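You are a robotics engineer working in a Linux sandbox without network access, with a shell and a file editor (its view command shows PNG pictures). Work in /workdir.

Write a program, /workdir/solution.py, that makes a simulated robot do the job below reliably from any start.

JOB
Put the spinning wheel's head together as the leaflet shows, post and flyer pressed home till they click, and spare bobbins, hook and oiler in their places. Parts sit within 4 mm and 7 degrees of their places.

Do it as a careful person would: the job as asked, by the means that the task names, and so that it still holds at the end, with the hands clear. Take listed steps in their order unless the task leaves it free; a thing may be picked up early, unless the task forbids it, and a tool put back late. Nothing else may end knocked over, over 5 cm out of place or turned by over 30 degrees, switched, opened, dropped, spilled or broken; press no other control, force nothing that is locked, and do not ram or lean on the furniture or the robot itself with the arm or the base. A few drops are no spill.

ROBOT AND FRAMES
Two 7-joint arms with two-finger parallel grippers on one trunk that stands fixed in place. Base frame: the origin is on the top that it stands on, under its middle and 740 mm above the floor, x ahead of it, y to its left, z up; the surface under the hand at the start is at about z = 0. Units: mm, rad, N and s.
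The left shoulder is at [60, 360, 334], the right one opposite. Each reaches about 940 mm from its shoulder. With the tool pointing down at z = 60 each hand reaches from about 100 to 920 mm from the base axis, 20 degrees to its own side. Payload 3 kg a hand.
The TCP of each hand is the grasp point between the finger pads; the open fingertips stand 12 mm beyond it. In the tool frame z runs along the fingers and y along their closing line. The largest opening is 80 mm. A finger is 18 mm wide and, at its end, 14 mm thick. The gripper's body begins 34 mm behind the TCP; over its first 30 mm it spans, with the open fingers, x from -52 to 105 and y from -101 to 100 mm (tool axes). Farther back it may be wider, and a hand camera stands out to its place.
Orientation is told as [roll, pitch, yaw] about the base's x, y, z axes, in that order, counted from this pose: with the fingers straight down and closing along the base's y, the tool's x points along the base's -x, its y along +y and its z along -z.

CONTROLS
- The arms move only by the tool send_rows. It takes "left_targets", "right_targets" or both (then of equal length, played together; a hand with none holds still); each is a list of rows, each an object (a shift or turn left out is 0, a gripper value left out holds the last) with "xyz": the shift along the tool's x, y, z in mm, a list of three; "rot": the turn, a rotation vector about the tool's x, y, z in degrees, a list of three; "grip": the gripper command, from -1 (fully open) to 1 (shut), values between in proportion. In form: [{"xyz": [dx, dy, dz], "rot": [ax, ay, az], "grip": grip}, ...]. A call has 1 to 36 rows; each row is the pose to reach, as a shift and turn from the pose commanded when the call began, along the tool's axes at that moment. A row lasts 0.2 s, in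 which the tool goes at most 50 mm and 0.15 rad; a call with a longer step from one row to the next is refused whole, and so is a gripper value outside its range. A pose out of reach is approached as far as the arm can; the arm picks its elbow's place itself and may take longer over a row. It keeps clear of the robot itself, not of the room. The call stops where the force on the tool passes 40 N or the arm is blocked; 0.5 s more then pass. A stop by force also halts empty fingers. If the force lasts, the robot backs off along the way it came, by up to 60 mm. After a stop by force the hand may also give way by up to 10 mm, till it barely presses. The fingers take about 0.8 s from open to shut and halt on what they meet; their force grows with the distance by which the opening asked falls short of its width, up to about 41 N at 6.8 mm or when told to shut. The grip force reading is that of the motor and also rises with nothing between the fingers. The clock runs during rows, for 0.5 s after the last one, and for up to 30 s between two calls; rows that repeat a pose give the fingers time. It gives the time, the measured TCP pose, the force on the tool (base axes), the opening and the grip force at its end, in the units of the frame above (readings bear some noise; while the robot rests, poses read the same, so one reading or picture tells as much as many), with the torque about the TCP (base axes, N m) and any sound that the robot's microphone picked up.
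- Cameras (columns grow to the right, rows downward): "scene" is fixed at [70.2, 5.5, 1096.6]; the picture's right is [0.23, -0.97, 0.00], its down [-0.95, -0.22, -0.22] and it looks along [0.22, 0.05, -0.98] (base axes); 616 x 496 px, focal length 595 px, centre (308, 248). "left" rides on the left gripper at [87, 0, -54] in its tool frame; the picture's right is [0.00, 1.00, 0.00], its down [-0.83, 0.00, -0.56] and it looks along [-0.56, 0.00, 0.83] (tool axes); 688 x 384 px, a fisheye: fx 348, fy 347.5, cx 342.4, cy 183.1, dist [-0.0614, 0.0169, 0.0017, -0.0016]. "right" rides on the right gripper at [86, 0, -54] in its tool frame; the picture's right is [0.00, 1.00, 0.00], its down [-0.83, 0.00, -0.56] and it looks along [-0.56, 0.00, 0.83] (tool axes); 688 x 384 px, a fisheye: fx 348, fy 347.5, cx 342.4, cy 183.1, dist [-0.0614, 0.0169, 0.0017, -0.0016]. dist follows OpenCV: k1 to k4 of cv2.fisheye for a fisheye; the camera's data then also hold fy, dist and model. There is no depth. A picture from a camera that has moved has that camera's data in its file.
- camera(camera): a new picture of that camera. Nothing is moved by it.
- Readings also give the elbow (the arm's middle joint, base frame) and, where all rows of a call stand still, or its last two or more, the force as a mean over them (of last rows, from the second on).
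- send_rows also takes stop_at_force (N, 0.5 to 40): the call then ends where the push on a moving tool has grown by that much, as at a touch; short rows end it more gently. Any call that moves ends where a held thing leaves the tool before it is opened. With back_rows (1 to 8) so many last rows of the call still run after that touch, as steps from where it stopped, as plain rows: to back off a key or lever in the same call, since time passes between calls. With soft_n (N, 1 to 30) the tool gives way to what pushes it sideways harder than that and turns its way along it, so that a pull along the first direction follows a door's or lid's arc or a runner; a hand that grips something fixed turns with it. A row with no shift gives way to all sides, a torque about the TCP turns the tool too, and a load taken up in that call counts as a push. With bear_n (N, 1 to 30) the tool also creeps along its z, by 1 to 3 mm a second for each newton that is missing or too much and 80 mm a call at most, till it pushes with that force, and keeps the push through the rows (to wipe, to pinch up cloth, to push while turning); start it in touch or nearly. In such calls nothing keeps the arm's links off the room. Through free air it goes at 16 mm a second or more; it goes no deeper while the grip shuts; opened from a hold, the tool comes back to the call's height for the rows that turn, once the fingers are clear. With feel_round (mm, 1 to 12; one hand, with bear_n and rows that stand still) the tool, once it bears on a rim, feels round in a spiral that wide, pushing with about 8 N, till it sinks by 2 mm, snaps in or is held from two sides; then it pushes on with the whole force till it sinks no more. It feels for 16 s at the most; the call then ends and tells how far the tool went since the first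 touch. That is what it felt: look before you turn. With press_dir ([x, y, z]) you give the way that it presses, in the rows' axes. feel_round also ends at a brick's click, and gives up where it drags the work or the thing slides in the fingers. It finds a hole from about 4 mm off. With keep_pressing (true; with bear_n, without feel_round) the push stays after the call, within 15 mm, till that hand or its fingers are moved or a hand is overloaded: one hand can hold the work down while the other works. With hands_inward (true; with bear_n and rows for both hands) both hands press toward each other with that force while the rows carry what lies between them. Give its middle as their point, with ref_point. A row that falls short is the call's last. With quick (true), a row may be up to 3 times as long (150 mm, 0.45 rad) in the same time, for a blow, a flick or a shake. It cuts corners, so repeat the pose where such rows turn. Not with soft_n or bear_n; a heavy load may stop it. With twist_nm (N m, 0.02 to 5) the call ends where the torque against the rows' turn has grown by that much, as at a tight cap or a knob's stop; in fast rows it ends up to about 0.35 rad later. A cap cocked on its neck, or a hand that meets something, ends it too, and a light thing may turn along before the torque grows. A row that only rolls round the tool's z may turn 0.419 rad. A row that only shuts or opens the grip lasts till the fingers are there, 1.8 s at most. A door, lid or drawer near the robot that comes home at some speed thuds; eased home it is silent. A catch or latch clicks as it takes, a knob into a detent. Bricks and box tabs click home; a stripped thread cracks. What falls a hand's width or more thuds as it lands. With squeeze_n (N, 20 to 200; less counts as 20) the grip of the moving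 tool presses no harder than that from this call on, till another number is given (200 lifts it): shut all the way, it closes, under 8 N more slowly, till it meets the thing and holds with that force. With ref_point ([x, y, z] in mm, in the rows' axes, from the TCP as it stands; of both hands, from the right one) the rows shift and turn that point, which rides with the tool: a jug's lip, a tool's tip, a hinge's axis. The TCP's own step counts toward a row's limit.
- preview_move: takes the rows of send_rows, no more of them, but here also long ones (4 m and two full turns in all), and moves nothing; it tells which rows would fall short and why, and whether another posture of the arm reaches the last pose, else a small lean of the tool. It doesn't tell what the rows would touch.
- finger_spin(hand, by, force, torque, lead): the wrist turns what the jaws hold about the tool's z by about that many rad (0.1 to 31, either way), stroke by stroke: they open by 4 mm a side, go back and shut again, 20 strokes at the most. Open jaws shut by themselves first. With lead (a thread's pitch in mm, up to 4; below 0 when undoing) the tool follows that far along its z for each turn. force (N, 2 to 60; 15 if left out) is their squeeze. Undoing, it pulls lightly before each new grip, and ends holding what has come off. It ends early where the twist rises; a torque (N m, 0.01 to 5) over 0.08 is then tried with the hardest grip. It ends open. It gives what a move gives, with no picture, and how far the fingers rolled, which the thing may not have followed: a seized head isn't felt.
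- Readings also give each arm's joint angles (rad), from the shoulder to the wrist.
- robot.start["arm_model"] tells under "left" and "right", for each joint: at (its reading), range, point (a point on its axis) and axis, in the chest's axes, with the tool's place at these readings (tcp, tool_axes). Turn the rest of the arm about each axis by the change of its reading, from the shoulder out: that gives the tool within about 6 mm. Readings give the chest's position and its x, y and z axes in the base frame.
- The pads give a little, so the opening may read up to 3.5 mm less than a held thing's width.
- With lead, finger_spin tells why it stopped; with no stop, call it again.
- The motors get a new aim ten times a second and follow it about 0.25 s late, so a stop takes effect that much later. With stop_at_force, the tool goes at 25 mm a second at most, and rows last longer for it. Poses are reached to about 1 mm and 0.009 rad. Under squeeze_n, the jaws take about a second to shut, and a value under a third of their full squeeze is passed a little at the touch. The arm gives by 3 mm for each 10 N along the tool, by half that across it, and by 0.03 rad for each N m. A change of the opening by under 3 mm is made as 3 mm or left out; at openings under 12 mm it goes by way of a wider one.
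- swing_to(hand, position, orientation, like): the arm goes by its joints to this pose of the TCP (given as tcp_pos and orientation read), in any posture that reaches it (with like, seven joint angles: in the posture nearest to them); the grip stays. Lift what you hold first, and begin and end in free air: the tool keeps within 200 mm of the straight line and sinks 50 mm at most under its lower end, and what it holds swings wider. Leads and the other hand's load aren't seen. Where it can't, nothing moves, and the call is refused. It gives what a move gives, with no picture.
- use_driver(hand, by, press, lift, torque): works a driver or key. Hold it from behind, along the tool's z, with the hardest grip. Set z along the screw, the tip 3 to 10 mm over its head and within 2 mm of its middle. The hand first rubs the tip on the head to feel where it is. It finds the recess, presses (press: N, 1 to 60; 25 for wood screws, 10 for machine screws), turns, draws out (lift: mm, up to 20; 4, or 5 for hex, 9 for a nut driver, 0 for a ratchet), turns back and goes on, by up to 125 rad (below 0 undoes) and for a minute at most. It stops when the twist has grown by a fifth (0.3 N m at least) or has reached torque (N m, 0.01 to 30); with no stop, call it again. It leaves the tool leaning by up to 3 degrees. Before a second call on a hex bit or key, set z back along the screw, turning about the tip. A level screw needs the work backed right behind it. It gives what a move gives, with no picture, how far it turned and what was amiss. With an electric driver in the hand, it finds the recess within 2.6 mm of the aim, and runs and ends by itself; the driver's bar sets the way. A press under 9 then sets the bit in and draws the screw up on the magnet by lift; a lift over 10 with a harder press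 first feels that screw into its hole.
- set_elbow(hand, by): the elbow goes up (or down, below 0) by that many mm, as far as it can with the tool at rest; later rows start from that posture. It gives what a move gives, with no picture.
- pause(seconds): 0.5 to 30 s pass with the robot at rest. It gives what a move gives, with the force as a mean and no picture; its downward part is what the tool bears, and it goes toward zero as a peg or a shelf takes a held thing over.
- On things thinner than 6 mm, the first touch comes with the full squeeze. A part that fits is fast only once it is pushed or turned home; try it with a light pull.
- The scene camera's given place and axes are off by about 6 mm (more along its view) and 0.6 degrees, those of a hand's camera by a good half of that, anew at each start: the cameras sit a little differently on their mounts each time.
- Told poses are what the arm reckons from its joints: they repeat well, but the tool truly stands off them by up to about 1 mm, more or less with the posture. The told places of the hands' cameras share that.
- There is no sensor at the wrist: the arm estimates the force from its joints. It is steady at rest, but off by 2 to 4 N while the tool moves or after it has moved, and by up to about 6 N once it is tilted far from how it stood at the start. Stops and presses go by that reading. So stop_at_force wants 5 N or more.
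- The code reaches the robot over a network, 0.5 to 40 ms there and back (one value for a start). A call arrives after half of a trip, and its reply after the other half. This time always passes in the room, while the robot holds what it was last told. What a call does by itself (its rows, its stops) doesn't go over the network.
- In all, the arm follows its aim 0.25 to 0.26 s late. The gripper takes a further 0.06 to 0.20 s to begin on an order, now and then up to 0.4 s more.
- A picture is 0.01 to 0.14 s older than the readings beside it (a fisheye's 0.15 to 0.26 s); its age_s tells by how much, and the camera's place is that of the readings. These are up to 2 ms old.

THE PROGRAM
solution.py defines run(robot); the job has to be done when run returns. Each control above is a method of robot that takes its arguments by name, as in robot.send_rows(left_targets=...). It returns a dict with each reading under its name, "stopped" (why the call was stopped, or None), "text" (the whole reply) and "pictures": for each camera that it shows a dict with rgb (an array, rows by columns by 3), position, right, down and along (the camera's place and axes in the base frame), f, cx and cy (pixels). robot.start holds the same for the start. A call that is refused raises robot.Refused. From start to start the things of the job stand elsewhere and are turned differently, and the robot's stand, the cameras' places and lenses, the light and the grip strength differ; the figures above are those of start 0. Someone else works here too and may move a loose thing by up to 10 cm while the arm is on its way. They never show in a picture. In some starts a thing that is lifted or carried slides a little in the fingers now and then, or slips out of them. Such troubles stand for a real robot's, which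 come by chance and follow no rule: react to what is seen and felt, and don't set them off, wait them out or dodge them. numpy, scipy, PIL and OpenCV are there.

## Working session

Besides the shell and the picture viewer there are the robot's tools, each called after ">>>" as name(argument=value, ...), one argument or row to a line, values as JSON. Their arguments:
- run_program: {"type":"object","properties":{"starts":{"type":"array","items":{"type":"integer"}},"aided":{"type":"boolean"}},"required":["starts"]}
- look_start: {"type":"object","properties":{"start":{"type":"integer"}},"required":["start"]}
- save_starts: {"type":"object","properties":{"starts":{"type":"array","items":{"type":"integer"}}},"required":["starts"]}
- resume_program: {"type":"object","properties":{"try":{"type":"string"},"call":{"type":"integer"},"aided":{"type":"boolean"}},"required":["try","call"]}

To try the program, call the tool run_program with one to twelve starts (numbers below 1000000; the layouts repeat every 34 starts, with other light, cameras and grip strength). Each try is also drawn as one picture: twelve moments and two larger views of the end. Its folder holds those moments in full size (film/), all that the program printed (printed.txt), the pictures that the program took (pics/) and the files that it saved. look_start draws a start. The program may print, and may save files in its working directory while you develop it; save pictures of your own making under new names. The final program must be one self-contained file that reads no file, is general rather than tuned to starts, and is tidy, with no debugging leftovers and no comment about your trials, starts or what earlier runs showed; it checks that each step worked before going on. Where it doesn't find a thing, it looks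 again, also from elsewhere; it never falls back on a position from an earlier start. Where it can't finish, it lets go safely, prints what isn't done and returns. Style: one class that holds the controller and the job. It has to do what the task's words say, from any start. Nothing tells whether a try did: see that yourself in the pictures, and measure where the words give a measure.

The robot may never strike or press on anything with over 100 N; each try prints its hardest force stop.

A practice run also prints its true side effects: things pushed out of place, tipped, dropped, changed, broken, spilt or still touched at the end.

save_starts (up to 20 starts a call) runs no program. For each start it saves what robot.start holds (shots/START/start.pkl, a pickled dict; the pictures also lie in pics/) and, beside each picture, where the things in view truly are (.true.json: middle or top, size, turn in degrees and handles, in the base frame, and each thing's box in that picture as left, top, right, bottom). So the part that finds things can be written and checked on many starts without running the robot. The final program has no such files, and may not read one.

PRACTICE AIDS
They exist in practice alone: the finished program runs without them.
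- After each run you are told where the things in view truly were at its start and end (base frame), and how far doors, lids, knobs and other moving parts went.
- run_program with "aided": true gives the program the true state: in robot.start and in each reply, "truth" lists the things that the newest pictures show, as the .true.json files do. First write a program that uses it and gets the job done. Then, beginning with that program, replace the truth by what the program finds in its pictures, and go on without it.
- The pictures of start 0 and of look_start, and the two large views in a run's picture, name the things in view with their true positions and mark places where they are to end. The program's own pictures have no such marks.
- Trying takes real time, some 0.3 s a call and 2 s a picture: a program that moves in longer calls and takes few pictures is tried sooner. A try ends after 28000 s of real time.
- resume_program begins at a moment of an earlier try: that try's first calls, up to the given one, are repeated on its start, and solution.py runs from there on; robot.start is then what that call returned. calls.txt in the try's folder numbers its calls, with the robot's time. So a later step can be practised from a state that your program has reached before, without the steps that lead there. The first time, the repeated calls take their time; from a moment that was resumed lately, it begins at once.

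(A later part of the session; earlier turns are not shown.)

>>> run_program(
  starts=[157,115,124,105,107,111,118,120,127,114,116,121],
  aided=true,
)

```text
start 157: the program ran to its end; ended at 680 s after 244 calls; force stops 4, the hardest at 64 N; side effects: sh spindle is still touched; sh flyer is still touched; picture: runs/028_start157/film.png
truly, at the start (base frame, mm): spinning head base middle [229.0, 105.0, 15.0], turned 1.0 degrees; whorl spindle middle [248.0, 328.0, 47.0], turned -11.0 degrees; leather washer middle [244.0, -175.0, 25.0], turned 172.0 degrees; empty bobbin middle [232.0, -272.0, 46.0], turned 172.0 degrees; tension knob middle [451.0, 82.0, 20.0], turned 87.0 degrees; blue threading hook middle [316.0, 406.0, 61.0], turned -88.0 degrees; yellow oiler middle [278.0, 505.0, 40.0], turned 35.0 degrees; steel bobbin pin middle [395.0, 258.0, 65.0], turned -88.0 degrees; red wool bobbin middle [292.0, -338.0, 63.0], turned -98.0 degrees; steel bobbin pin middle [393.0, 333.0, 65.0], turned -88.0 degrees; green wool bobbin middle [366.0, -348.0, 63.0], turned -98.0 degrees; bearing post middle [212.0, 489.0, 18.0], turned -8.0 degrees; wooden flyer middle [331.0, -235.0, 38.0], turned 79.0 degrees; spinning head leaflet middle [598.0, 12.0, 133.0], turned -85.0 degrees; spindle parts board middle [315.0, 331.0, 25.0], turned -88.0 degrees
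truly, at the end (base frame, mm): spinning head base middle [272.0, 96.0, 15.0], turned -7.0 degrees; whorl spindle middle [212.0, 62.0, 125.0], turned -94.0 degrees; leather washer middle [235.0, 60.0, 125.0], turned -95.0 degrees; empty bobbin middle [283.0, 56.0, 125.0], turned -94.0 degrees; tension knob middle [451.0, 82.0, 20.0], turned 87.0 degrees; blue threading hook middle [316.0, 406.0, 61.0], turned -88.0 degrees; yellow oiler middle [278.0, 505.0, 40.0], turned 35.0 degrees; steel bobbin pin middle [395.0, 258.0, 65.0], turned -88.0 degrees; red wool bobbin middle [292.0, -338.0, 63.0], turned -98.0 degrees; steel bobbin pin middle [393.0, 333.0, 65.0], turned -88.0 degrees; green wool bobbin middle [366.0, -348.0, 63.0], turned -98.0 degrees; bearing post middle [207.0, 63.0, 82.0], turned -6.0 degrees; wooden flyer middle [370.0, 675.0, 564.0], turned 74.0 degrees; spindle parts board middle [315.0, 331.0, 25.0], turned -88.0 degrees; bobbin board middle [299.0, -268.0, 18.0], turned -98.0 degrees
680 Setback with the flyer: it found no way there; nothing moved.
Traceback (most recent call last):
  File "/workdir/my/log.py", line 86, in work
    try: super().work(); s.score()
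         ~~~~~~~~~~~~^^
  File "/workdir/my/sol.py", line 2128, in work
    self.see_to(name)
    ~~~~~~~~~~~^^^^^^
  File "/workdir/my/log.py", line 92, in f
    try: return getattr(super(Log,s),name)(*a,**k)
                ~~~~~~~~~~~~~~~~~~~~~~~~~~^^^^^^^^
  File "/workdir/my/sol.py", line 2114, in see_to
    self.assemble(name)
    ~~~~~~~~~~~~~^^^^^^
  File "/workdir/my/sol.py", line 2078, in assemble
    if arm.load and (arm.load != name or not any(self.placings(name, [(0, arm, arm.hold)]))):
                                             ~~~^^^^^^^^^^^^^^^^^^^^^^^^^^^^^^^^^^^^^^^^^^^
  File "/workdir/my/sol.py", line 1588, in placings
    way_in = np.array([self.place_of(name) @ short_of(name, mm) for mm in np.linspace(0, PARTS[name].entry + LEAD_IN, 8)])
                       ~~~~~~~~~~~~~^^^^^^
  File "/workdir/my/sol.py", line 1545, in place_of
    return self.at['base'] @ PLACES[name]
           ~~~~~~~^^^^^^^^
KeyError: 'base'
real 2653 cpu 349 {'swing_to': (115, 603), 'camera': (45, 113), 'send_rows': (84, 368)}

start 115: the program ran to its end; ended at 1474 s after 570 calls; force stops 10, the hardest at 80 N; side effects: none; picture: runs/028_start115/film.png
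truly, at the start (base frame, mm): spinning head base middle [256.0, -108.0, 15.0], turned -83.0 degrees; whorl spindle middle [188.0, 222.0, 47.0], turned 2.0 degrees; leather washer middle [259.0, -339.0, 25.0], turned -180.0 degrees; empty bobbin middle [261.0, -437.0, 46.0], turned -180.0 degrees; tension knob middle [418.0, 104.0, 20.0], turned -63.0 degrees; blue threading hook middle [237.0, 313.0, 61.0], turned -76.0 degrees; yellow oiler middle [516.0, 210.0, 40.0], turned 17.0 degrees; steel bobbin pin middle [347.0, 186.0, 65.0], turned -76.0 degrees; red wool bobbin middle [329.0, -494.0, 63.0], turned -90.0 degrees; steel bobbin pin middle [328.0, 258.0, 65.0], turned -76.0 degrees; green wool bobbin middle [404.0, -494.0, 63.0], turned -90.0 degrees; bearing post middle [394.0, -18.0, 18.0], turned -91.0 degrees; wooden flyer middle [354.0, -387.0, 38.0], turned 87.0 degrees; spinning head leaflet middle [557.0, -112.0, 133.0], turned -91.0 degrees; bobbin board middle [326.0, -424.0, 18.0], turned -90.0 degrees; spindle parts board middle [253.0, 240.0, 25.0], turned -76.0 degrees
truly, at the end (base frame, mm): spinning head base middle [255.0, -110.0, 15.0], turned -83.0 degrees; whorl spindle middle [213.0, -97.0, 124.0], turned -173.0 degrees; leather washer middle [211.0, -77.0, 124.0], turned -175.0 degrees; empty bobbin middle [216.0, -122.0, 123.0], turned -173.0 degrees; tension knob middle [208.0, -56.0, 160.0], turned -116.0 degrees; blue threading hook middle [292.0, -45.0, 61.0], turned 8.0 degrees; yellow oiler middle [285.0, 9.0, 46.0], turned -27.0 degrees; steel bobbin pin middle [314.0, -209.0, 65.0], turned 9.0 degrees; red wool bobbin middle [304.0, -129.0, 73.0], turned -53.0 degrees; steel bobbin pin middle [303.0, -129.0, 65.0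], turned -52.0 degrees; green wool bobbin middle [314.0, -209.0, 73.0], turned -22.0 degrees; bearing post middle [208.0, -56.0, 82.0], turned -82.0 degrees; wooden flyer middle [219.0, -146.0, 123.0], turned 133.0 degrees; spinning head leaflet middle [557.0, -112.0, 133.0], turned -91.0 degrees; bobbin board middle [326.0, -424.0, 18.0], turned -90.0 degrees
221 Setback with the post: the fingers did not close on the post.
366 Setback with the spindle: the left arm was stopped on its way.
370 Setback with the spindle: the left arm was stopped on its way.
373 Setback with the spindle: the left arm was stopped on its way.
378 Setback with the spindle: the left arm was stopped on its way.
383 Setback with the spindle: the left arm was stopped on its way.
647 Setback with the flyer: the fingers did not close on the flyer.
672 Setback with the flyer: the fingers did not close on the flyer.
738 Setback with the flyer: the flyer had moved.
809 Setback with the flyer: the fingers did not close on the flyer.
881 Setback with the flyer: the fingers did not close on the flyer.
956 Setback with the flyer: the fingers did not close on the flyer.
1008 Setback with the flyer: the fingers did not close on the flyer.
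1386 Setback with the hook: the right arm was stopped on its way.
1390 Setback with the hook: the right arm was stopped on its way.
1392 Setback with the hook: the right arm was stopped on its way.
1396 Setback with the hook: the right arm was stopped on its way.
1400 Setback with the hook: the right arm was stopped on its way.
1468 The head is put together.
SCORE ['spin (-1.0 -0.1 -2.0)', 'wash (1.4 0.3 -2.0)', 'empt (1.7 -0.2 -3.0)', 'flye (-0.7 -0.1 -3.0)'] base moved 2 t 1474
real 4291 cpu 620 {'swing_to': (251, 1075), 'camera': (100, 217), 'send_rows': (219, 883)}

start 124: the program did not end by itself; ended at 464 s after 176 calls; force stops 0; side effects: sh washer is still touched; picture: runs/028_start124/film.png
truly, at the start (base frame, mm): spinning head base middle [317.0, -149.0, 15.0], turned 91.0 degrees; whorl spindle middle [243.0, 129.0, 47.0], turned -11.0 degrees; leather washer middle [299.0, -387.0, 25.0], turned 179.0 degrees; empty bobbin middle [299.0, -484.0, 46.0], turned 179.0 degrees; tension knob middle [471.0, 253.0, 20.0], turned 94.0 degrees; blue threading hook middle [312.0, 205.0, 61.0], turned -89.0 degrees; yellow oiler middle [132.0, 204.0, 40.0], turned -15.0 degrees; steel bobbin pin middle [389.0, 56.0, 65.0], turned -89.0 degrees; red wool bobbin middle [366.0, -543.0, 63.0], turned -91.0 degrees; steel bobbin pin middle [388.0, 131.0, 65.0], turned -89.0 degrees; green wool bobbin middle [441.0, -544.0, 63.0], turned -91.0 degrees; bearing post middle [141.0, -118.0, 18.0], turned 46.0 degrees; wooden flyer middle [393.0, -436.0, 38.0], turned 86.0 degrees; bobbin board middle [365.0, -473.0, 18.0], turned -91.0 degrees; red chime candle middle [359.0, -710.0, 51.0], turned -90.0 degrees; spinning head leaflet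 middle [597.0, -194.0, 133.0], turned -91.0 degrees
truly, at the end (base frame, mm): spinning head base middle [318.0, -126.0, 15.0], turned 94.0 degrees; whorl spindle middle [359.0, -140.0, 126.0], turned -177.0 degrees; leather washer middle [352.0, -26.0, 126.0], turned -139.0 degrees; empty bobbin middle [299.0, -484.0, 46.0], turned 179.0 degrees; blue threading hook middle [311.0, 207.0, 61.0], turned -89.0 degrees; yellow oiler middle [132.0, 204.0, 40.0], turned -15.0 degrees; steel bobbin pin middle [389.0, 59.0, 65.0], turned -89.0 degrees; red wool bobbin middle [366.0, -543.0, 63.0], turned -91.0 degrees; green wool bobbin middle [441.0, -544.0, 63.0], turned -91.0 degrees; bearing post middle [362.0, -183.0, 82.0], turned 94.0 degrees; wooden flyer middle [393.0, -436.0, 38.0], turned 86.0 degrees; spindle parts board middle [310.0, 132.0, 25.0], turned -89.0 degrees; spinning head leaflet middle [597.0, -194.0, 133.0], turned -91.0 degrees; brass candle cup middle [279.0, -830.0, 28.0], turned -90.0 degrees; brass candle cup middle [279.0, -890.0, 28.0], turned -90.0 degrees; brass candle cup middle [279.0, -770.0, 28.0], turned -90.0 degrees
376 Setback with the spindle: the spindle did not find its way in.

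start 105: the program ran to its end; ended at 1170 s after 471 calls; force stops 0; side effects: none; picture: runs/028_start105/film.png
truly, at the start (base frame, mm): spinning head base middle [333.0, -14.0, 15.0], turned -94.0 degrees; whorl spindle middle [264.0, 294.0, 47.0], turned -12.0 degrees; leather washer middle [286.0, -216.0, 25.0], turned 170.0 degrees; empty bobbin middle [270.0, -312.0, 46.0], turned 170.0 degrees; tension knob middle [440.0, 166.0, 20.0], turned -15.0 degrees; blue threading hook middle [334.0, 370.0, 61.0], turned -90.0 degrees; yellow oiler middle [539.0, 392.0, 40.0], turned 45.0 degrees; steel bobbin pin middle [409.0, 220.0, 65.0], turned -90.0 degrees; red wool bobbin middle [326.0, -381.0, 63.0], turned -100.0 degrees; steel bobbin pin middle [409.0, 295.0, 65.0], turned -90.0 degrees; green wool bobbin middle [400.0, -394.0, 63.0], turned -100.0 degrees; bearing post middle [119.0, -12.0, 18.0], turned 92.0 degrees; wooden flyer middle [370.0, -280.0, 38.0], turned 77.0 degrees; spinning head leaflet middle [608.0, -53.0, 133.0], turned -98.0 degrees; spindle parts board middle [331.0, 295.0, 25.0], turned -90.0 degrees; bobbin board middle [336.0, -311.0, 18.0], turned -100.0 degrees
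truly, at the end (base frame, mm): spinning head base middle [334.0, -14.0, 15.0], turned -94.0 degrees; whorl spindle middle [295.0, 7.0, 124.0], turned 2.0 degrees; leather washer middle [296.0, 25.0, 124.0], turned 175.0 degrees; empty bobbin middle [294.0, -20.0, 123.0], turned 174.0 degrees; tension knob middle [298.0, 48.0, 160.0], turned -98.0 degrees; blue threading hook middle [382.0, 43.0, 61.0], turned -108.0 degrees; yellow oiler middle [386.0, 97.0, 46.0], turned 27.0 degrees; steel bobbin pin middle [371.0, -122.0, 65.0], turned -49.0 degrees; red wool bobbin middle [377.0, -42.0, 73.0], turned 131.0 degrees; steel bobbin pin middle [377.0, -42.0, 65.0], turned -93.0 degrees; green wool bobbin middle [372.0, -122.0, 73.0], turned 146.0 degrees; bearing post middle [297.0, 48.0, 82.0], turned 87.0 degrees; wooden flyer middle [292.0, -43.0, 123.0], turned 108.0 degrees; spinning head leaflet middle [608.0, -53.0, 133.0], turned -98.0 degrees; bobbin board middle [336.0, -311.0, 18.0], turned -100.0 degrees
217 Setback with the post: the post had moved.
612 Setback with the knob: the base had moved.
662 Setback with the knob: the knob has shifted in the fingers.
719 Setback with the knob: the knob had moved.
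743 Setback with the knob: the knob has shifted in the fingers.
824 Setback with the knob: the knob has shifted in the fingers.
858 Setback with the knob: it found no way there; nothing moved.
1163 The head is put together.
SCORE ['spin (-1.2 -0.4 -2.0)', 'wash (3.2 -0.6 -2.0)', 'empt (3.3 0.5 -3.0)', 'flye (-0.1 0.1 -3.0)'] base moved 1 t 1170
real 3906 cpu 541 {'swing_to': (185, 1003), 'camera': (94, 289), 'send_rows': (192, 733)}

start 107: the simulator could not run this start; take another

start 111: the program did not end by itself; ended at 397 s after 100 calls; force stops 0; side effects: none; picture: runs/028_start111/film.png
truly, at the start (base frame, mm): spinning head base middle [302.0, -226.0, 15.0], turned -2.0 degrees; whorl spindle middle [210.0, 121.0, 47.0], turned 24.0 degrees; leather washer middle [275.0, -394.0, 25.0], turned -178.0 degrees; empty bobbin middle [279.0, -492.0, 46.0], turned -178.0 degrees; tension knob middle [155.0, -86.0, 20.0], turned -18.0 degrees; blue threading hook middle [221.0, 224.0, 61.0], turned -54.0 degrees; yellow oiler middle [473.0, 87.0, 40.0], turned 156.0 degrees; steel bobbin pin middle [371.0, 148.0, 65.0], turned -54.0 degrees; red wool bobbin middle [349.0, -547.0, 63.0], turned -88.0 degrees; steel bobbin pin middle [326.0, 208.0, 65.0], turned -54.0 degrees; green wool bobbin middle [424.0, -544.0, 63.0], turned -88.0 degrees; bearing post middle [537.0, 142.0, 76.0], turned -64.0 degrees; wooden flyer middle [371.0, -439.0, 38.0], turned 89.0 degrees; bobbin board middle [344.0, -477.0, 18.0], turned -88.0 degrees; spinning head leaflet middle [628.0, -123.0, 133.0], turned -90.0 degrees; red chime candle middle [359.0, -710.0, 51.0], turned -90.0 degrees
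truly, at the end (base frame, mm): spinning head base middle [302.0, -226.0, 15.0], turned -2.0 degrees; whorl spindle middle [210.0, 121.0, 47.0], turned 24.0 degrees; leather washer middle [275.0, -394.0, 25.0], turned -178.0 degrees; empty bobbin middle [279.0, -492.0, 46.0], turned -178.0 degrees; tension knob middle [155.0, -86.0, 20.0], turned -18.0 degrees; blue threading hook middle [221.0, 224.0, 61.0], turned -54.0 degrees; yellow oiler middle [473.0, 87.0, 40.0], turned 156.0 degrees; steel bobbin pin middle [371.0, 148.0, 65.0], turned -54.0 degrees; red wool bobbin middle [349.0, -547.0, 63.0], turned -88.0 degrees; steel bobbin pin middle [326.0, 208.0, 65.0], turned -54.0 degrees; green wool bobbin middle [424.0, -544.0, 63.0], turned -88.0 degrees; bearing post middle [537.0, 142.0, 76.0], turned -64.0 degrees; wooden flyer middle [371.0, -439.0, 38.0], turned 89.0 degrees; spinning head leaflet middle [628.0, -123.0, 133.0], turned -90.0 degrees; spindle parts board middle [264.0, 162.0, 25.0], turned -54.0 degrees

start 118: the program ran to its end; ended at 980 s after 387 calls; force stops 0; side effects: none; picture: runs/028_start118/film.png
truly, at the start (base frame, mm): spinning head base middle [243.0, -45.0, 15.0], turned 124.0 degrees; whorl spindle middle [252.0, 250.0, 47.0], turned -13.0 degrees; leather washer middle [238.0, -333.0, 25.0], turned -153.0 degrees; empty bobbin middle [284.0, -419.0, 46.0], turned -153.0 degrees; tension knob middle [419.0, -117.0, 20.0], turned 173.0 degrees; blue threading hook middle [324.0, 325.0, 61.0], turned -91.0 degrees; yellow oiler middle [360.0, 393.0, 40.0], turned -175.0 degrees; steel bobbin pin middle [395.0, 173.0, 65.0], turned -91.0 degrees; red wool bobbin middle [371.0, -439.0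, 63.0], turned -63.0 degrees; steel bobbin pin middle [397.0, 248.0, 65.0], turned -91.0 degrees; green wool bobbin middle [437.0, -405.0, 63.0], turned -63.0 degrees; bearing post middle [507.0, 407.0, 18.0], turned -58.0 degrees; wooden flyer middle [344.0, -333.0, 38.0], turned 117.0 degrees; bobbin board middle [337.0, -378.0, 18.0], turned -63.0 degrees; spinning head leaflet middle [610.0, -62.0, 133.0], turned -86.0 degrees; red chime candle middle [359.0, -610.0, 51.0], turned -90.0 degrees
truly, at the end (base frame, mm): spinning head base middle [244.0, -44.0, 15.0], turned 124.0 degrees; whorl spindle middle [287.0, -37.0, 124.0], turned -144.0 degrees; leather washer middle [297.0, -51.0, 124.0], turned -145.0 degrees; empty bobbin middle [272.0, -14.0, 123.0], turned -146.0 degrees; tension knob middle [311.0, -71.0, 160.0], turned -123.0 degrees; blue threading hook middle [240.0, -119.0, 61.0], turned 169.0 degrees; yellow oiler middle [272.0, -164.0, 46.0], turned 115.0 degrees; steel bobbin pin middle [147.0, 17.0, 65.0], turned -71.0 degrees; red wool bobbin middle [192.0, -49.0, 73.0], turned 5.0 degrees; steel bobbin pin middle [193.0, -49.0, 65.0], turned 139.0 degrees; green wool bobbin middle [147.0, 17.0, 73.0], turned -77.0 degrees; bearing post middle [311.0, -71.0, 82.0], turned -56.0 degrees; wooden flyer middle [259.0, 5.0, 123.0], turned -79.0 degrees; spinning head leaflet middle [610.0, -62.0, 133.0], turned -86.0 degrees; bobbin board middle [336.0, -378.0, 18.0], turned -63.0 degrees; spindle parts board middle [320.0, 250.0, 25.0], turned -91.0 degrees
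974 The head is put together.
SCORE ['spin (-1.2 0.4 -2.0)', 'wash (4.1 -0.0 -2.0)', 'empt (3.7 0.0 -3.0)', 'flye (0.2 0.2 -3.0)'] base moved 1 t 980
real 3352 cpu 370 {'swing_to': (153, 629), 'camera': (76, 376), 'send_rows': (158, 1175)}

start 120: the program ran to its end; ended at 1150 s after 422 calls; force stops 0; side effects: none; picture: runs/028_start120/film.png
truly, at the start (base frame, mm): spinning head base middle [296.0, 240.0, 15.0], turned -77.0 degrees; whorl spindle middle [247.0, 535.0, 47.0], turned -14.0 degrees; leather washer middle [198.0, 11.0, 25.0], turned 168.0 degrees; empty bobbin middle [179.0, -85.0, 46.0], turned 168.0 degrees; blue threading hook middle [320.0, 609.0, 61.0], turned -92.0 degrees; yellow oiler middle [434.0, 709.0, 40.0], turned 23.0 degrees; steel bobbin pin middle [390.0, 457.0, 65.0], turned -92.0 degrees; red wool bobbin middle [234.0, -155.0, 63.0], turned -102.0 degrees; steel bobbin pin middle [392.0, 532.0, 65.0], turned -92.0 degrees; green wool bobbin middle [307.0, -171.0, 63.0], turned -102.0 degrees; bearing post middle [528.0, 563.0, 18.0], turned 97.0 degrees; wooden flyer middle [281.0, -56.0, 38.0], turned 76.0 degrees; spinning head leaflet middle [587.0, 204.0, 133.0], turned -91.0 degrees; spindle parts board middle [315.0, 534.0, 25.0], turned -92.0 degrees
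truly, at the end (base frame, mm): spinning head base middle [297.0, 233.0, 15.0], turned -76.0 degrees; whorl spindle middle [254.0, 241.0, 124.0], turned -166.0 degrees; leather washer middle [249.0, 262.0, 124.0], turned -168.0 degrees; empty bobbin middle [260.0, 218.0, 123.0], turned -175.0 degrees; tension knob middle [243.0, 282.0, 160.0], turned -60.0 degrees; blue threading hook middle [320.0, 609.0, 61.0], turned -92.0 degrees; yellow oiler middle [457.0, 393.0, 12.0], turned 45.0 degrees; steel bobbin pin middle [366.0, 141.0, 65.0], turned -151.0 degrees; red wool bobbin middle [346.0, 219.0, 73.0], turned -91.0 degrees; steel bobbin pin middle [347.0, 220.0, 65.0], turned -91.0 degrees; green wool bobbin middle [366.0, 141.0, 73.0], turned -152.0 degrees; bearing post middle [243.0, 282.0, 82.0], turned -76.0 degrees; wooden flyer middle [266.0, 193.0, 123.0], turned 97.0 degrees; spinning head leaflet middle [588.0, 204.0, 133.0], turned -91.0 degrees; steel bell bracket middle [259.0, -850.0, 39.0], turned -90.0 degrees; brass vane wheel middle [374.0, -970.0, 65.0], turned -90.0 degrees
1004 Setback with the oiler: the oiler slipped out of the fingers.
1121 Setback with the oiler: no hand can take the oiler.
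1121 Setback with the oiler: no hand can take the oiler.
1121 Setback with the oiler: no hand can take the oiler.
1121 Setback with the oiler: no hand can take the oiler.
1121 Setback with the oiler: no hand can take the oiler.
1121 Setback with the oiler: no hand can take the oiler.
1121 Setback with the oiler: no hand can take the oiler.
1121 Setback with the oiler: no hand can take the oiler.
1121 Stopped: the oiler could not be put in its place.
1144 Not done: oiler, hook.
SCORE ['spin (-1.2 0.2 -2.0)', 'wash (-0.3 0.4 -2.0)', 'empt (0.1 0.5 -3.0)', 'flye (-0.7 0.2 -3.0)', 'oile (-1.5 149.0 -34.0)', 'hook (-299.3 68.3 1.0)'] base moved 7 t 1150
real 3651 cpu 480 {'swing_to': (176, 807), 'camera': (102, 504), 'send_rows': (144, 651)}

start 127: the program ran to its end; ended at 1235 s after 489 calls; force stops 0; side effects: none; picture: runs/028_start127/film.png
truly, at the start (base frame, mm): spinning head base middle [255.0, -109.0, 15.0], turned 8.0 degrees; whorl spindle middle [278.0, 245.0, 47.0], turned -13.0 degrees; leather washer middle [272.0, -264.0, 25.0], turned 173.0 degrees; empty bobbin middle [262.0, -361.0, 46.0], turned 173.0 degrees; blue threading hook middle [349.0, 319.0, 61.0], turned -91.0 degrees; yellow oiler middle [63.0, 193.0, 40.0], turned -179.0 degrees; steel bobbin pin middle [421.0, 168.0, 65.0], turned -91.0 degrees; red wool bobbin middle [323.0, -426.0, 63.0], turned -97.0 degrees; steel bobbin pin middle [423.0, 243.0, 65.0], turned -91.0 degrees; green wool bobbin middle [397.0, -435.0, 63.0], turned -97.0 degrees; bearing post middle [262.0, 54.0, 18.0], turned -21.0 degrees; wooden flyer middle [360.0, -323.0, 38.0], turned 80.0 degrees; red chime candle middle [359.0, -610.0, 51.0], turned -90.0 degrees; bobbin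 board middle [329.0, -357.0, 18.0], turned -97.0 degrees; red chime candle middle [359.0, -670.0, 51.0], turned -90.0 degrees; brass candle cup middle [279.0, -610.0, 28.0], turned -90.0 degrees
truly, at the end (base frame, mm): spinning head base middle [354.0, -115.0, 15.0], turned 20.0 degrees; whorl spindle middle [350.0, -159.0, 124.0], turned 116.0 degrees; empty bobbin middle [373.0, -150.0, 123.0], turned -72.0 degrees; tension knob middle [312.0, -173.0, 160.0], turned 144.0 degrees; blue threading hook middle [282.0, -94.0, 61.0], turned 80.0 degrees; yellow oiler middle [231.0, -113.0, 46.0], turned -37.0 degrees; steel bobbin pin middle [437.0, -37.0, 65.0], turned -85.0 degrees; red wool bobbin middle [362.0, -64.0, 73.0], turned -116.0 degrees; steel bobbin pin middle [362.0, -64.0, 65.0], turned -39.0 degrees; green wool bobbin middle [437.0, -37.0, 73.0], turned -24.0 degrees; bearing post middle [312.0, -173.0, 82.0], turned 21.0 degrees; wooden flyer middle [397.0, -141.0, 123.0], turned 175.0 degrees; spinning head leaflet middle [606.0, -173.0, 133.0], turned -93.0 degrees; bobbin board middle [331.0, -359.0, 18.0], turned -98.0 degrees
219 Setback with the post: the post slipped out of the fingers.
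412 Setback with the spindle: the base had moved.
441 Setback with the spindle: the spindle has shifted in the fingers.
801 Setback with the flyer: it found no way there; nothing moved.
808 Setback with the flyer: it found no way there; nothing moved.
1228 The head is put together.
SCORE ['spin (-1.8 0.0 -2.0)', 'wash (0.4 -0.1 -2.0)', 'empt (0.4 0.6 -3.0)', 'flye (-0.5 0.9 -3.0)'] base moved 100 t 1235
real 3836 cpu 445 {'swing_to': (230, 971), 'camera': (87, 191), 'send_rows': (172, 849)}

start 114: the program did not end by itself; ended at 520 s after 235 calls; force stops 0; side effects: sh knob is still touched; picture: runs/028_start114/film.png
truly, at the start (base frame, mm): spinning head base middle [276.0, 253.0, 15.0], turned -80.0 degrees; whorl spindle middle [264.0, 544.0, 47.0], turned -12.0 degrees; leather washer middle [188.0, 37.0, 25.0], turned -175.0 degrees; empty bobbin middle [199.0, -60.0, 46.0], turned -175.0 degrees; tension knob middle [204.0, 506.0, 20.0], turned -176.0 degrees; blue threading hook middle [334.0, 620.0, 61.0], turned -90.0 degrees; yellow oiler middle [116.0, 639.0, 40.0], turned 63.0 degrees; steel bobbin pin middle [409.0, 470.0, 65.0], turned -90.0 degrees; red wool bobbin middle [272.0, -111.0, 63.0], turned -85.0 degrees; steel bobbin pin middle [409.0, 545.0, 65.0], turned -90.0 degrees; green wool bobbin middle [347.0, -104.0, 63.0], turned -85.0 degrees; bearing post middle [195.0, 709.0, 18.0], turned 14.0 degrees; wooden flyer middle [287.0, -2.0, 38.0], turned 92.0 degrees; spinning head leaflet middle [589.0, 224.0, 133.0], turned -85.0 degrees; spindle parts board middle [331.0, 545.0, 25.0], turned -90.0 degrees; bobbin board middle [263.0, -41.0, 18.0], turned -85.0 degrees
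truly, at the end (base frame, mm): spinning head base middle [279.0, 238.0, 15.0], turned -79.0 degrees; whorl spindle middle [237.0, 247.0, 124.0], turned -169.0 degrees; empty bobbin middle [241.0, 224.0, 123.0], turned -171.0 degrees; tension knob middle [228.0, 288.0, 160.0], turned 89.0 degrees; blue threading hook middle [334.0, 620.0, 61.0], turned -90.0 degrees; yellow oiler middle [116.0, 639.0, 40.0], turned 63.0 degrees; steel bobbin pin middle [409.0, 470.0, 65.0], turned -90.0 degrees; red wool bobbin middle [272.0, -111.0, 63.0], turned -85.0 degrees; steel bobbin pin middle [409.0, 545.0, 65.0], turned -90.0 degrees; green wool bobbin middle [347.0, -104.0, 63.0], turned -85.0 degrees; bearing post middle [228.0, 289.0, 82.0], turned -79.0 degrees; wooden flyer middle [246.0, 198.0, 123.0], turned 91.0 degrees; bobbin board middle [263.0, -41.0, 18.0], turned -85.0 degrees; spindle parts board middle [331.0, 545.0, 25.0], turned -90.0 degrees; spinning head leaflet middle [589.0, 224.0, 133.0], turned -85.0 degrees

start 116: the program ran to its end; ended at 997 s after 414 calls; force stops 0; side effects: none; picture: runs/028_start116/film.png
truly, at the start (base frame, mm): spinning head base middle [265.0, -90.0, 15.0], turned -22.0 degrees; whorl spindle middle [264.0, 244.0, 47.0], turned -12.0 degrees; leather washer middle [297.0, -282.0, 25.0], turned 168.0 degrees; empty bobbin middle [279.0, -378.0, 46.0], turned 168.0 degrees; tension knob middle [303.0, 447.0, 20.0], turned 124.0 degrees; blue threading hook middle [334.0, 320.0, 61.0], turned -90.0 degrees; yellow oiler middle [507.0, 372.0, 40.0], turned -102.0 degrees; steel bobbin pin middle [409.0, 170.0, 65.0], turned -90.0 degrees; red wool bobbin middle [334.0, -448.0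, 63.0], turned -102.0 degrees; steel bobbin pin middle [409.0, 245.0, 65.0], turned -90.0 degrees; green wool bobbin middle [407.0, -463.0, 63.0], turned -102.0 degrees; bearing post middle [155.0, 129.0, 18.0], turned 160.0 degrees; wooden flyer middle [380.0, -348.0, 38.0], turned 76.0 degrees; spinning head leaflet middle [599.0, -175.0, 133.0], turned -88.0 degrees; bobbin board middle [345.0, -379.0, 18.0], turned -102.0 degrees; spindle parts board middle [331.0, 245.0, 25.0], turned -90.0 degrees
truly, at the end (base frame, mm): spinning head base middle [310.0, -85.0, 15.0], turned 2.0 degrees; whorl spindle middle [292.0, -126.0, 124.0], turned -89.0 degrees; leather washer middle [274.0, -127.0, 124.0], turned -92.0 degrees; empty bobbin middle [319.0, -125.0, 123.0], turned -91.0 degrees; tension knob middle [251.0, -127.0, 160.0], turned -68.0 degrees; blue threading hook middle [248.0, -43.0, 61.0], turned 46.0 degrees; yellow oiler middle [193.0, -45.0, 46.0], turned -134.0 degrees; steel bobbin pin middle [412.0, -35.0, 65.0], turned -102.0 degrees; red wool bobbin middle [332.0, -38.0, 73.0], turned -33.0 degrees; steel bobbin pin middle [333.0, -39.0, 65.0], turned 17.0 degrees; green wool bobbin middle [412.0, -35.0, 73.0], turned -73.0 degrees; bearing post middle [251.0, -127.0, 82.0], turned 2.0 degrees; wooden flyer middle [342.0, -124.0, 123.0], turned 160.0 degrees; spinning head leaflet middle [599.0, -175.0, 133.0], turned -88.0 degrees; bobbin board middle [345.0, -379.0, 18.0], turned -102.0 degrees
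956 The head is put together.
SCORE ['spin (-2.4 -0.3 -2.0)', 'wash (2.1 -0.7 -2.0)', 'empt (2.1 -0.3 -3.0)', 'flye (-1.4 -0.1 -3.0)'] base moved 46 t 996
real 3135 cpu 357 {'swing_to': (192, 705), 'camera': (69, 150), 'send_rows': (153, 552)}

start 121: the program did not end by itself; ended at 904 s after 358 calls; force stops 1, the hardest at 74 N; side effects: none; picture: runs/028_start121/film.png
truly, at the start (base frame, mm): spinning head base middle [305.0, 236.0, 15.0], turned -88.0 degrees; whorl spindle middle [292.0, 545.0, 47.0], turned -9.0 degrees; leather washer middle [180.0, 31.0, 25.0], turned 172.0 degrees; empty bobbin middle [168.0, -66.0, 46.0], turned 172.0 degrees; tension knob middle [459.0, 407.0, 20.0], turned 88.0 degrees; blue threading hook middle [358.0, 625.0, 61.0], turned -87.0 degrees; yellow oiler middle [425.0, 328.0, 40.0], turned -77.0 degrees; steel bobbin pin middle [441.0, 480.0, 65.0], turned -87.0 degrees; red wool bobbin middle [228.0, -132.0, 63.0], turned -98.0 degrees; steel bobbin pin middle [437.0, 555.0, 65.0], turned -87.0 degrees; green wool bobbin middle [302.0, -142.0, 63.0], turned -98.0 degrees; bearing post middle [128.0, 596.0, 18.0], turned 88.0 degrees; wooden flyer middle [267.0, -30.0, 38.0], turned 79.0 degrees; spinning head leaflet middle [556.0, 112.0, 133.0], turned -89.0 degrees; spindle parts board middle [360.0, 550.0, 25.0], turned -87.0 degrees; bobbin board middle [235.0, -63.0, 18.0], turned -98.0 degrees
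truly, at the end (base frame, mm): spinning head base middle [305.0, 233.0, 15.0], turned -88.0 degrees; whorl spindle middle [265.0, 250.0, 124.0], turned -178.0 degrees; leather washer middle [264.0, 270.0, 124.0], turned -180.0 degrees; empty bobbin middle [266.0, 225.0, 123.0], turned 83.0 degrees; tension knob middle [263.0, 291.0, 160.0], turned 30.0 degrees; blue threading hook middle [358.0, 634.0, 61.0], turned -89.0 degrees; yellow oiler middle [425.0, 328.0, 40.0], turned -77.0 degrees; steel bobbin pin middle [309.0, 138.0, 34.0], turned -1.0 degrees; red wool bobbin middle [228.0, -132.0, 63.0], turned -98.0 degrees; steel bobbin pin middle [434.0, 556.0, 65.0], turned -98.0 degrees; green wool bobbin middle [302.0, -142.0, 63.0], turned -98.0 degrees; bearing post middle [263.0, 291.0, 82.0], turned -88.0 degrees; wooden flyer middle [267.0, 200.0, 123.0], turned 74.0 degrees; red chime candle middle [359.0, -310.0, 51.0], turned -90.0 degrees; red chime candle middle [359.0, -370.0, 51.0], turned -90.0 degrees; brass candle cup middle [279.0, -310.0, 28.0], turned -90.0 degrees
676 Setback with the inner pin: the inner pin slipped out of the fingers.
818 Setback with the inner pin: the inner pin is not to be found.
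```

```bash
cd /workdir/runs; free -m; nproc; cat /sys/fs/cgroup/memory.max 2>/dev/null; cat /sys/fs/cgroup/memory.events 2>/dev/null; for r in 124 111 114 121; do echo == $r; ls -la 028_start$r | tail -7 | awk '{print $5,$8,$9}' | tr '\n' ';'; echo; tail -3 028_start$r/printed.txt; tail -4 028_start$r/log.txt | cut -c1-200; tail -2 028_start$r/calls.txt | cut -c1-200; done
```

```text
               total        used        free      shared  buff/cache   available
Mem:            3984         344        3396          13         469        3640
Swap:              0           0           0
2
== 124
3500 1970 calls.txt;4096 20:16 film;1450973 1970 film.png;7543 20:15 log.txt;4096 20:14 pics;67 20:11 printed.txt;101 19:46 solution.py;
376 Setback with the spindle: the spindle did not find its way in.
  451 #170 v43   fit washer (-0.2 -0.2 0.0 0.0 -0.0 -0.1) sup 0.79 n 170 err(0.4 0.6 0.3) tilt 90
  458 #174 v43   took w 27.1 (-0.1 0.0 0.0 0.0 0.0 0.0)
  458 #174 v43   PUT left
  464 #176 v43    BACK_SPINDLE
174 461.7 s swing_to
175 463.7 s swing_to
== 111
1868 1970 calls.txt;4096 20:12 film;1500727 1970 film.png;3568 20:11 log.txt;4096 20:11 pics;0 19:46 printed.txt;101 19:46 solution.py;
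  385 #96 v40  SEE_TO post
  385 #96 v40   LOCATE knob
  388 #98 v41    find knob 1 0.18 raised (386.5 164.9 28.9) err(231.4 248.9 9.3) tilt 0 0.18 0.17 0.14 3s
  397 #100 v42    find knob 2 0.15 raised (197.3 237.1 28.9) err(42.9 321.3 9.3) tilt 0 0.13 5s
99 397.1 s swing_to
100 397.2 s camera
== 114
4734 1970 calls.txt;4096 20:22 film;1465618 1970 film.png;10425 20:17 log.txt;4096 20:17 pics;0 19:47 printed.txt;101 19:47 solution.py;
  503 #227 v47    enter 1 False F (2.0 0.2 -0.5)
  503 #227 v47    OBSERVE
  510 #232 v49    aim knob True W grip (0.9 0.0 -0.6 0.0 -0.8 0.0) sup 0.66 n 399 base 0 (-0.4 -0.0 -0.1) sup 0.70 n 297 err(0.6 0.8 1.6) tilt 1 err(0.2 0.0 -0.1) tilt 0 dyaw -0.1
  519 #234 v49    enter 1 True F (1.7 1.5 -0.1)
232 518.7 s send_rows
233 520.3 s send_rows
== 121
7187 1970 calls.txt;4096 20:39 film;1501962 1970 film.png;14542 20:35 log.txt;12288 20:36 pics;140 20:34 printed.txt;101 19:46 solution.py;
676 Setback with the inner pin: the inner pin slipped out of the fingers.
818 Setback with the inner pin: the inner pin is not to be found.
  844 #333 v80    find inner pin 3 0.14 raised (257.2 538.0 21.6) err(-176.8 -18.0 -43.4) tilt 5 0.13 1s
  851 #335 v81    find inner pin 1 0.25 raised (255.4 539.9 21.8) err(-178.6 -16.1 -43.2) tilt 5  0s
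  858 #338 v82    find inner pin 2 0.23 raised (255.5 540.2 18.8) err(-178.5 -15.8 -46.2) tilt 5  1s
  868 #341 v83    find inner pin 3 0.23 raised (255.2 540.7 18.4) err(-178.8 -15.3 -46.6) tilt 5  1s
352 903.6 s camera
353 903.9 s camera
```

```bash
cd /workdir/runs; grep -v -E "in_place|SEE_TO| PUT|let go" 028_start115/log.txt | cut -c1-230 | sed -n '22,125p'
```

```text
  148 #39 v15   find knob 1 0.58  (419.0 103.9 18.0) err(1.0 -0.1 0.0) tilt 0 0.51 0.25 0.24 1s
  148 #39 v15  LOCATE oiler
  148 #39 v15   find oiler 14 0.33  (516.6 209.2 -0.0) err(0.6 -0.8 -0.0) tilt 0 0.15 0.14 16s
  168 #42 v16   find oiler 1 0.52  (516.3 210.0 -0.0) err(0.3 0.0 -0.0) tilt 0 0.46 0s
  168 #42 v16   MAKE_WAY post
  168 #42 v16    DETOUR post
  168 #42 v16    TAKE post right hold 67 True (-8.2 0.0 103.8) (0.9 0.0 -0.4) 40 None
  198 #49 v17    fit post (0.1 -1.5 -0.2 0.1 -0.1 -0.1) sup 0.74 n 635 err(-10.4 49.5 -0.1) tilt 90
  205 #54 v17    LOCATE post
  208 #57 v18     find post 1 0.47  (401.9 -123.7 18.0) err(-1.7 -2.2 -0.0) tilt 90 0.35 0.25 0.21 10s
  221 #59 v19     find post 1 0.55  (403.6 -121.7 18.0) err(-0.4 -0.2 -0.0) tilt 90 0.17 0.16 0.16 3s
  221 #59 v19   >>> Setback with the post: the fingers did not close on the post.
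  221 #59 v19   MAKE_WAY post
  221 #59 v19    DETOUR post
  221 #59 v19    TAKE post left hold 69 True (9.0 0.0 100.0) (-1.0 0.0 -0.0) 40 None
  256 #67 v20    fit post (-0.2 -0.3 0.4 0.4 0.1 0.0) sup 0.65 n 725 err(-0.6 -0.6 0.8) tilt 90
  262 #71 v20    took w 39.9 (0.6 0.0 3.6 0.0 0.0 0.0)
  262 #71 v20    SET_DOWN left (199.5 -72.4 48.0)
  270 #75 v20        ! stopped in row 8 (left hand): the force on the tool changed by as much as was asked; the commanded pose now lies on the row's line, as far along as th  F (-1.6 -0.4 1.1) (0.0 1.0 -0.3)
  272 #78 v21     fit post (-0.9 0.9 -0.1 -0.0 0.2 -0.1) sup 0.63 n 653 err(-0.2 -0.1 -0.3) tilt 90
  272 #78 v21   TAKE post left hold 17 False (5.2 0.0 65.0) (-0.9 0.0 -0.5) 40 0.0
  282 #81 v22   fit post (0.4 -1.3 0.4 -0.3 -0.4 0.2) sup 0.60 n 715 err(0.3 -1.2 0.5) tilt 90
  287 #85 v22   took w 39.8 (0.2 0.0 -0.5 0.0 0.0 0.0)
  294 #87 v22    OBSERVE
  304 #94 v24    aim post True W grip (-0.5 0.2 0.3 -0.1 -0.2 0.2) sup 0.56 n 750 base 0 (0.9 -0.4 0.0) sup 0.74 n 178 err(0.7 0.2 -0.3) tilt 0 err(0.5 0.1 0.0) tilt 0 dyaw 0.3
  314 #96 v24       ! stopped in row 5 (left hand): the force on the tool changed by as much as was asked; the commanded pose now lies on the row's line, as far along as th  F (-5.0 -0.1 -2.7) (-1.1 0.8 2.0)
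  314 #97 v24    enter 1 False F (-3.5 -0.6 -0.9)
  314 #99 v26    aim post True W grip (-0.1 0.2 0.4 -0.1 0.2 0.1) sup 0.56 n 707 base 0 (-0.2 -0.0 -0.1) sup 0.70 n 171 err(0.9 -0.1 -0.1) tilt 0 err(0.3 0.1 -0.1) tilt 0 dyaw 0.3
  323 #101 v26       ! stopped in row 5 (left hand): the force on the tool changed by as much as was asked; the commanded pose now lies on the row's line, as far along as th  F (-3.2 -0.1 -3.4) (-1.2 1.0 2.1)
  324 #102 v26    enter 1 False F (-4.9 -0.3 -3.2)
  324 #104 v28    aim post True W grip (-0.2 0.0 -0.2 -0.1 -0.2 0.0) sup 0.57 n 711 base 0 (-0.0 -0.0 0.0) sup 0.75 n 173 err(0.5 -0.6 -0.1) tilt 0 err(0.3 0.1 -0.0) tilt 0 dyaw 0.4
  332 #106 v28       ! stopped in row 5 (left hand): the force on the tool changed by as much as was asked; the commanded pose now lies on the row's line, as far along as th  F (-5.7 -0.3 -1.1) (-1.6 1.0 2.0)
  336 #109 v28       ! stopped in row 5 (left hand): the force on the tool changed by as much as was asked; the commanded pose now lies on the row's line, as far along as th  F (-3.9 0.0 -2.8) (-1.1 0.9 1.8)
  339 #112 v28       ! stopped in row 5 (left hand): the force on the tool changed by as much as was asked; the commanded pose now lies on the row's line, as far along as th  F (-7.2 -1.1 -3.4) (-1.0 1.0 2.0)
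  342 #115 v28       ! stopped in row 4 (left hand): the force on the tool changed by as much as was asked; the commanded pose now lies on the row's line, as far along as th  F (-2.9 0.4 -3.7) (-1.2 1.0 1.9)
  346 #118 v28    enter 6 True F (-3.6 0.5 -3.0)
  348 #119 v28       ! stopped in row 6 (left hand): the force on the tool changed by as much as was asked; the commanded pose now lies on the row's line, as far along as th  F (-3.6 -0.2 -0.7) (-1.4 1.2 2.3)
  348 #119 v28    PRESS_HOME left (-0.0 -0.0 -1.0)
  353 #124 v28        ! None snap F (-5.4 6.8 9.8) (-1.3 1.0 1.8)
  357 #129 v29   refit base True (-0.1 -0.5 -0.0) sup 0.62 n 1224* (-0.2 -0.7 0.0) sup 0.67 n 1225 err(0.2 -0.4 -0.1) tilt 0 dyaw 0.3
  357 #129 v29   fit post (-0.5 0.4 0.0 0.2 0.3 0.0) sup 0.59 n 679 err(1.0 0.3 0.4) tilt 0
  357 #129 v29   TAKE spindle right hold 16 False (0.0 0.0 75.0) (-1.0 0.0 -0.0) 8 94
  366 #133 v29      ! stopped (left hand): the arm was blocked; the commanded pose is now the measured one  F (-0.9 0.8 -4.0) (1.1 -0.2 2.2)
  366 #133 v29   >>> Setback with the spindle: the left arm was stopped on its way.
  366 #133 v29   TAKE spindle right hold 16 False (0.0 0.0 75.0) (-1.0 0.0 -0.0) 8 94
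  370 #134 v29      ! stopped (left hand): the arm was blocked (hand on something outside); the commanded pose is now the measured one  F (-2.9 1.4 -3.6) (1.3 -0.1 2.3)
  370 #134 v29   >>> Setback with the spindle: the left arm was stopped on its way.
  370 #134 v29   LAY_ASIDE left
  370 #134 v29   LAY_ASIDE right
  370 #134 v29   TAKE spindle right hold 8 False (0.0 0.0 45.0) (-1.0 0.0 -0.0) 8 64
  373 #135 v29      ! stopped (left hand): the arm was blocked (hand on something outside); the commanded pose is now the measured one  F (-2.2 -0.6 -0.2) (1.1 0.4 1.4)
  373 #135 v29   >>> Setback with the spindle: the left arm was stopped on its way.
  373 #135 v29   TAKE spindle right hold 16 False (0.0 0.0 75.0) (-1.0 0.0 -0.0) 8 94
  378 #136 v29      ! stopped (left hand): the arm was blocked; the commanded pose is now the measured one  F (-2.2 -1.5 -0.5) (1.9 0.9 1.1)
  378 #136 v29   >>> Setback with the spindle: the left arm was stopped on its way.
  378 #136 v29   TAKE spindle right hold 16 False (0.0 0.0 75.0) (-1.0 0.0 -0.0) 8 94
  383 #137 v29      ! stopped (left hand): the force on the tool passed its limit at 40 N (the readings are from after the stop); the commanded pose is now the measured one  F (0.4 1.2 -1.3) (2.3 -0.2 2.1)
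  383 #137 v29   >>> Setback with the spindle: the left arm was stopped on its way.
  383 #137 v29   LAY_ASIDE left
  383 #137 v29   LAY_ASIDE right
  383 #137 v29   TAKE spindle right hold 16 False (0.0 0.0 75.0) (-1.0 0.0 -0.0) 8 94
  395 #142 v30   refit spindle board True (-0.5 0.4 -0.1) sup 0.47 n 2129 (-1.4 0.0 -0.2) sup 0.62 n 2112* err(-0.8 -0.2 0.6) tilt 0 dyaw -0.3
  395 #142 v30   fit spindle (-0.2 0.3 0.4 0.1 0.0 0.0) sup 0.58 n 614 err(-1.4 1.4 0.9) tilt 90
  401 #146 v30   took w 6.8 (-0.3 0.0 -0.1 0.0 0.0 0.0)
  406 #150 v30    OBSERVE
  415 #156 v32    aim spindle True W grip (1.6 0.7 0.3 -0.0 0.1 0.2) sup 0.67 n 937 base 0 (-0.9 -0.7 0.3) sup 0.49 n 333 err(0.0 -0.5 1.5) tilt 90 err(-0.8 -1.1 0.1) tilt 0 dyaw 0.2
  421 #160 v34    refit base True (0.4 -0.2 0.1) sup 0.62 n 1165* (-0.5 0.3 0.1) sup 0.67 n 1149 err(-0.4 -1.3 0.0) tilt 0 dyaw 0.3
  421 #160 v34    enter 1 True F (2.2 1.4 1.3)
  428 #164 v35   refit base True (-1.6 1.0 0.1) sup 0.55 n 1610* (-1.8 1.0 0.1) sup 0.55 n 1618 err(-2.0 -0.3 -0.1) tilt 0 dyaw 0.5
  428 #164 v35   fit spindle (1.4 0.7 0.2 0.1 -0.9 0.0) sup 0.73 n 414 err(-1.6 0.4 1.4) tilt 89
  428 #164 v35   BACK_SPINDLE
  455 #173 v35   TAKE washer right hold 4 False (18.5 0.0 0.0) (-1.0 -0.0 -0.0) 5 35
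  466 #177 v36   refit bobbin board True (0.6 -0.3 -0.0) sup 0.65 n 2286* (0.6 -0.3 -0.0) sup 0.65 n 2288 err(0.0 -0.3 -0.2) tilt 0 dyaw 0.1
  466 #177 v36   fit washer (-0.2 0.1 -0.0 0.1 -0.0 -0.1) sup 0.94 n 138 err(0.1 -0.4 -0.3) tilt 90
  472 #181 v36   took w 4.7 (0.0 0.0 -0.2 0.0 0.0 0.0)
  476 #182 v36    BACK_SPINDLE
  476 #183 v37    aim washer True  grip (0.4 0.5 -0.7 -0.1 0.1 0.3) sup 0.91 n 188 base 0 (1.7 1.2 0.0) sup 0.54 n 273 err(-0.7 0.5 -0.2) tilt 90 err(-0.5 1.0 -0.1) tilt 0 dyaw 0.6
  482 #186 v38    refit base True (-0.0 -1.1 -0.1) sup 0.52 n 1254* (0.1 -1.1 -0.0) sup 0.50 n 1256 err(-0.5 -0.1 -0.0) tilt 0 dyaw 0.5
  482 #186 v38    enter 1 True F (1.3 3.3 3.4)
  488 #190 v39   refit base True (-0.5 -0.4 -0.1) sup 0.61 n 2087* (-0.6 -0.5 -0.2) sup 0.61 n 2087 err(-1.0 -0.5 -0.0) tilt 0 dyaw 0.4
  488 #190 v39   fit washer (0.0 0.1 -0.5 -0.1 -0.1 0.0) sup 0.89 n 142 err(-1.2 0.4 2.0) tilt 90
  488 #190 v39   TAKE empty bobbin right hold 18 False (25.0 0.0 39.0) (-1.0 -0.0 -0.0) 7.2 0.0
  504 #197 v40   refit bobbin board True (0.9 0.5 0.1) sup 0.63 n 2415* (1.0 0.5 0.2) sup 0.63 n 2418 err(0.9 0.1 0.2) tilt 0 dyaw 0.2
  504 #197 v40   fit empty bobbin (0.0 0.1 -0.0 0.4 -0.0 -0.1) sup 0.60 n 719 err(0.4 0.4 -0.1) tilt 90
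  510 #201 v40   took w 6.5 (-0.2 0.0 0.0 0.0 0.0 0.0)
  514 #203 v40    REFUSED right [1.312, 0.784, -2.417, 2.901, -2.171, -0.532, -1.902] [0.992, 0.044, -1.741, 2.527, -1.466, 0.139, -1.461] [-0.024, -0.469, -1.19, 2.051, -0.471, 1.389, -0.827] [411. 437. 462. 487. 506. 502. 499.] 
  517 #206 v40    REFUSED right [0.946, 0.08, -1.696, 2.531, -1.424, 0.108, -1.485] [0.673, -0.696, -1.066, 2.152, -0.761, 0.811, -1.019] [-0.024, -0.469, -1.19, 2.051, -0.469, 1.388, -0.827] [496. 493. 491. 488. 486. 483. 481.] [
  526 #210 v40    BACK_SPINDLE
  542 #219 v42    aim empty bobbin True  grip (0.4 0.5 2.4 -0.1 0.2 0.6) sup 0.69 n 884 base 0 (0.3 -0.6 -1.0) sup 0.67 n 294 err(-0.8 -0.6 0.6) tilt 90 err(-0.3 -1.3 -0.9) tilt 0 dyaw 0.1
  550 #223 v44    refit base True (0.0 -0.3 0.0) sup 0.58 n 2472* (-0.2 -0.3 -0.1) sup 0.59 n 2471 err(-0.3 -1.5 -0.1) tilt 0 dyaw 0.1
  550 #223 v44    enter 1 True F (2.5 1.8 3.9)
  561 #228 v45   refit base True (-1.3 0.2 0.0) sup 0.51 n 1871* (-2.1 0.2 -0.3) sup 0.54 n 1888 err(-1.7 -1.3 -0.2) tilt 0 dyaw 0.1
  561 #228 v45   fit empty bobbin (1.2 0.2 0.0 -0.0 -0.2 -0.0) sup 0.74 n 746 err(-1.5 -0.6 0.6) tilt 90
  561 #228 v45   MAKE_WAY flyer
  561 #228 v45    DETOUR flyer
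  561 #228 v45    TAKE flyer left hold 35 False (7.0 38.2 -25.0) (-1.0 0.0 0.0) 10.5 None
  610 #237 v46    refit bobbin board True (-0.5 -1.2 -0.2) sup 0.65 n 2648* (-0.5 -1.2 -0.2) sup 0.65 n 2642 err(0.4 -1.0 0.1) tilt 0 dyaw -0.0
  610 #237 v46    fit flyer (-0.0 -0.2 -0.4 -0.0 -0.6 -0.1) sup 0.61 n 982 err(-0.3 -1.4 -0.3) tilt 90
  647 #242 v46   >>> Setback with the flyer: the fingers did not close on the flyer.
  647 #242 v46   MAKE_WAY flyer
  647 #242 v46    DETOUR flyer
  647 #242 v46    TAKE flyer left hold 35 False (7.0 38.2 -25.0) (-1.0 0.0 0.0) 10.5 None
  663 #244 v47    refit bobbin board True (0.2 0.3 0.1) sup 0.53 n 2682* (0.7 0.4 -0.2) sup 0.50 n 2674 err(0.5 -0.8 0.3) tilt 0 dyaw 0.1
  663 #244 v47    fit flyer (1.0 -0.5 -0.2 0.3 -0.7 -0.2) sup 0.64 n 959 err(-0.1 -1.4 0.3) tilt 90
```

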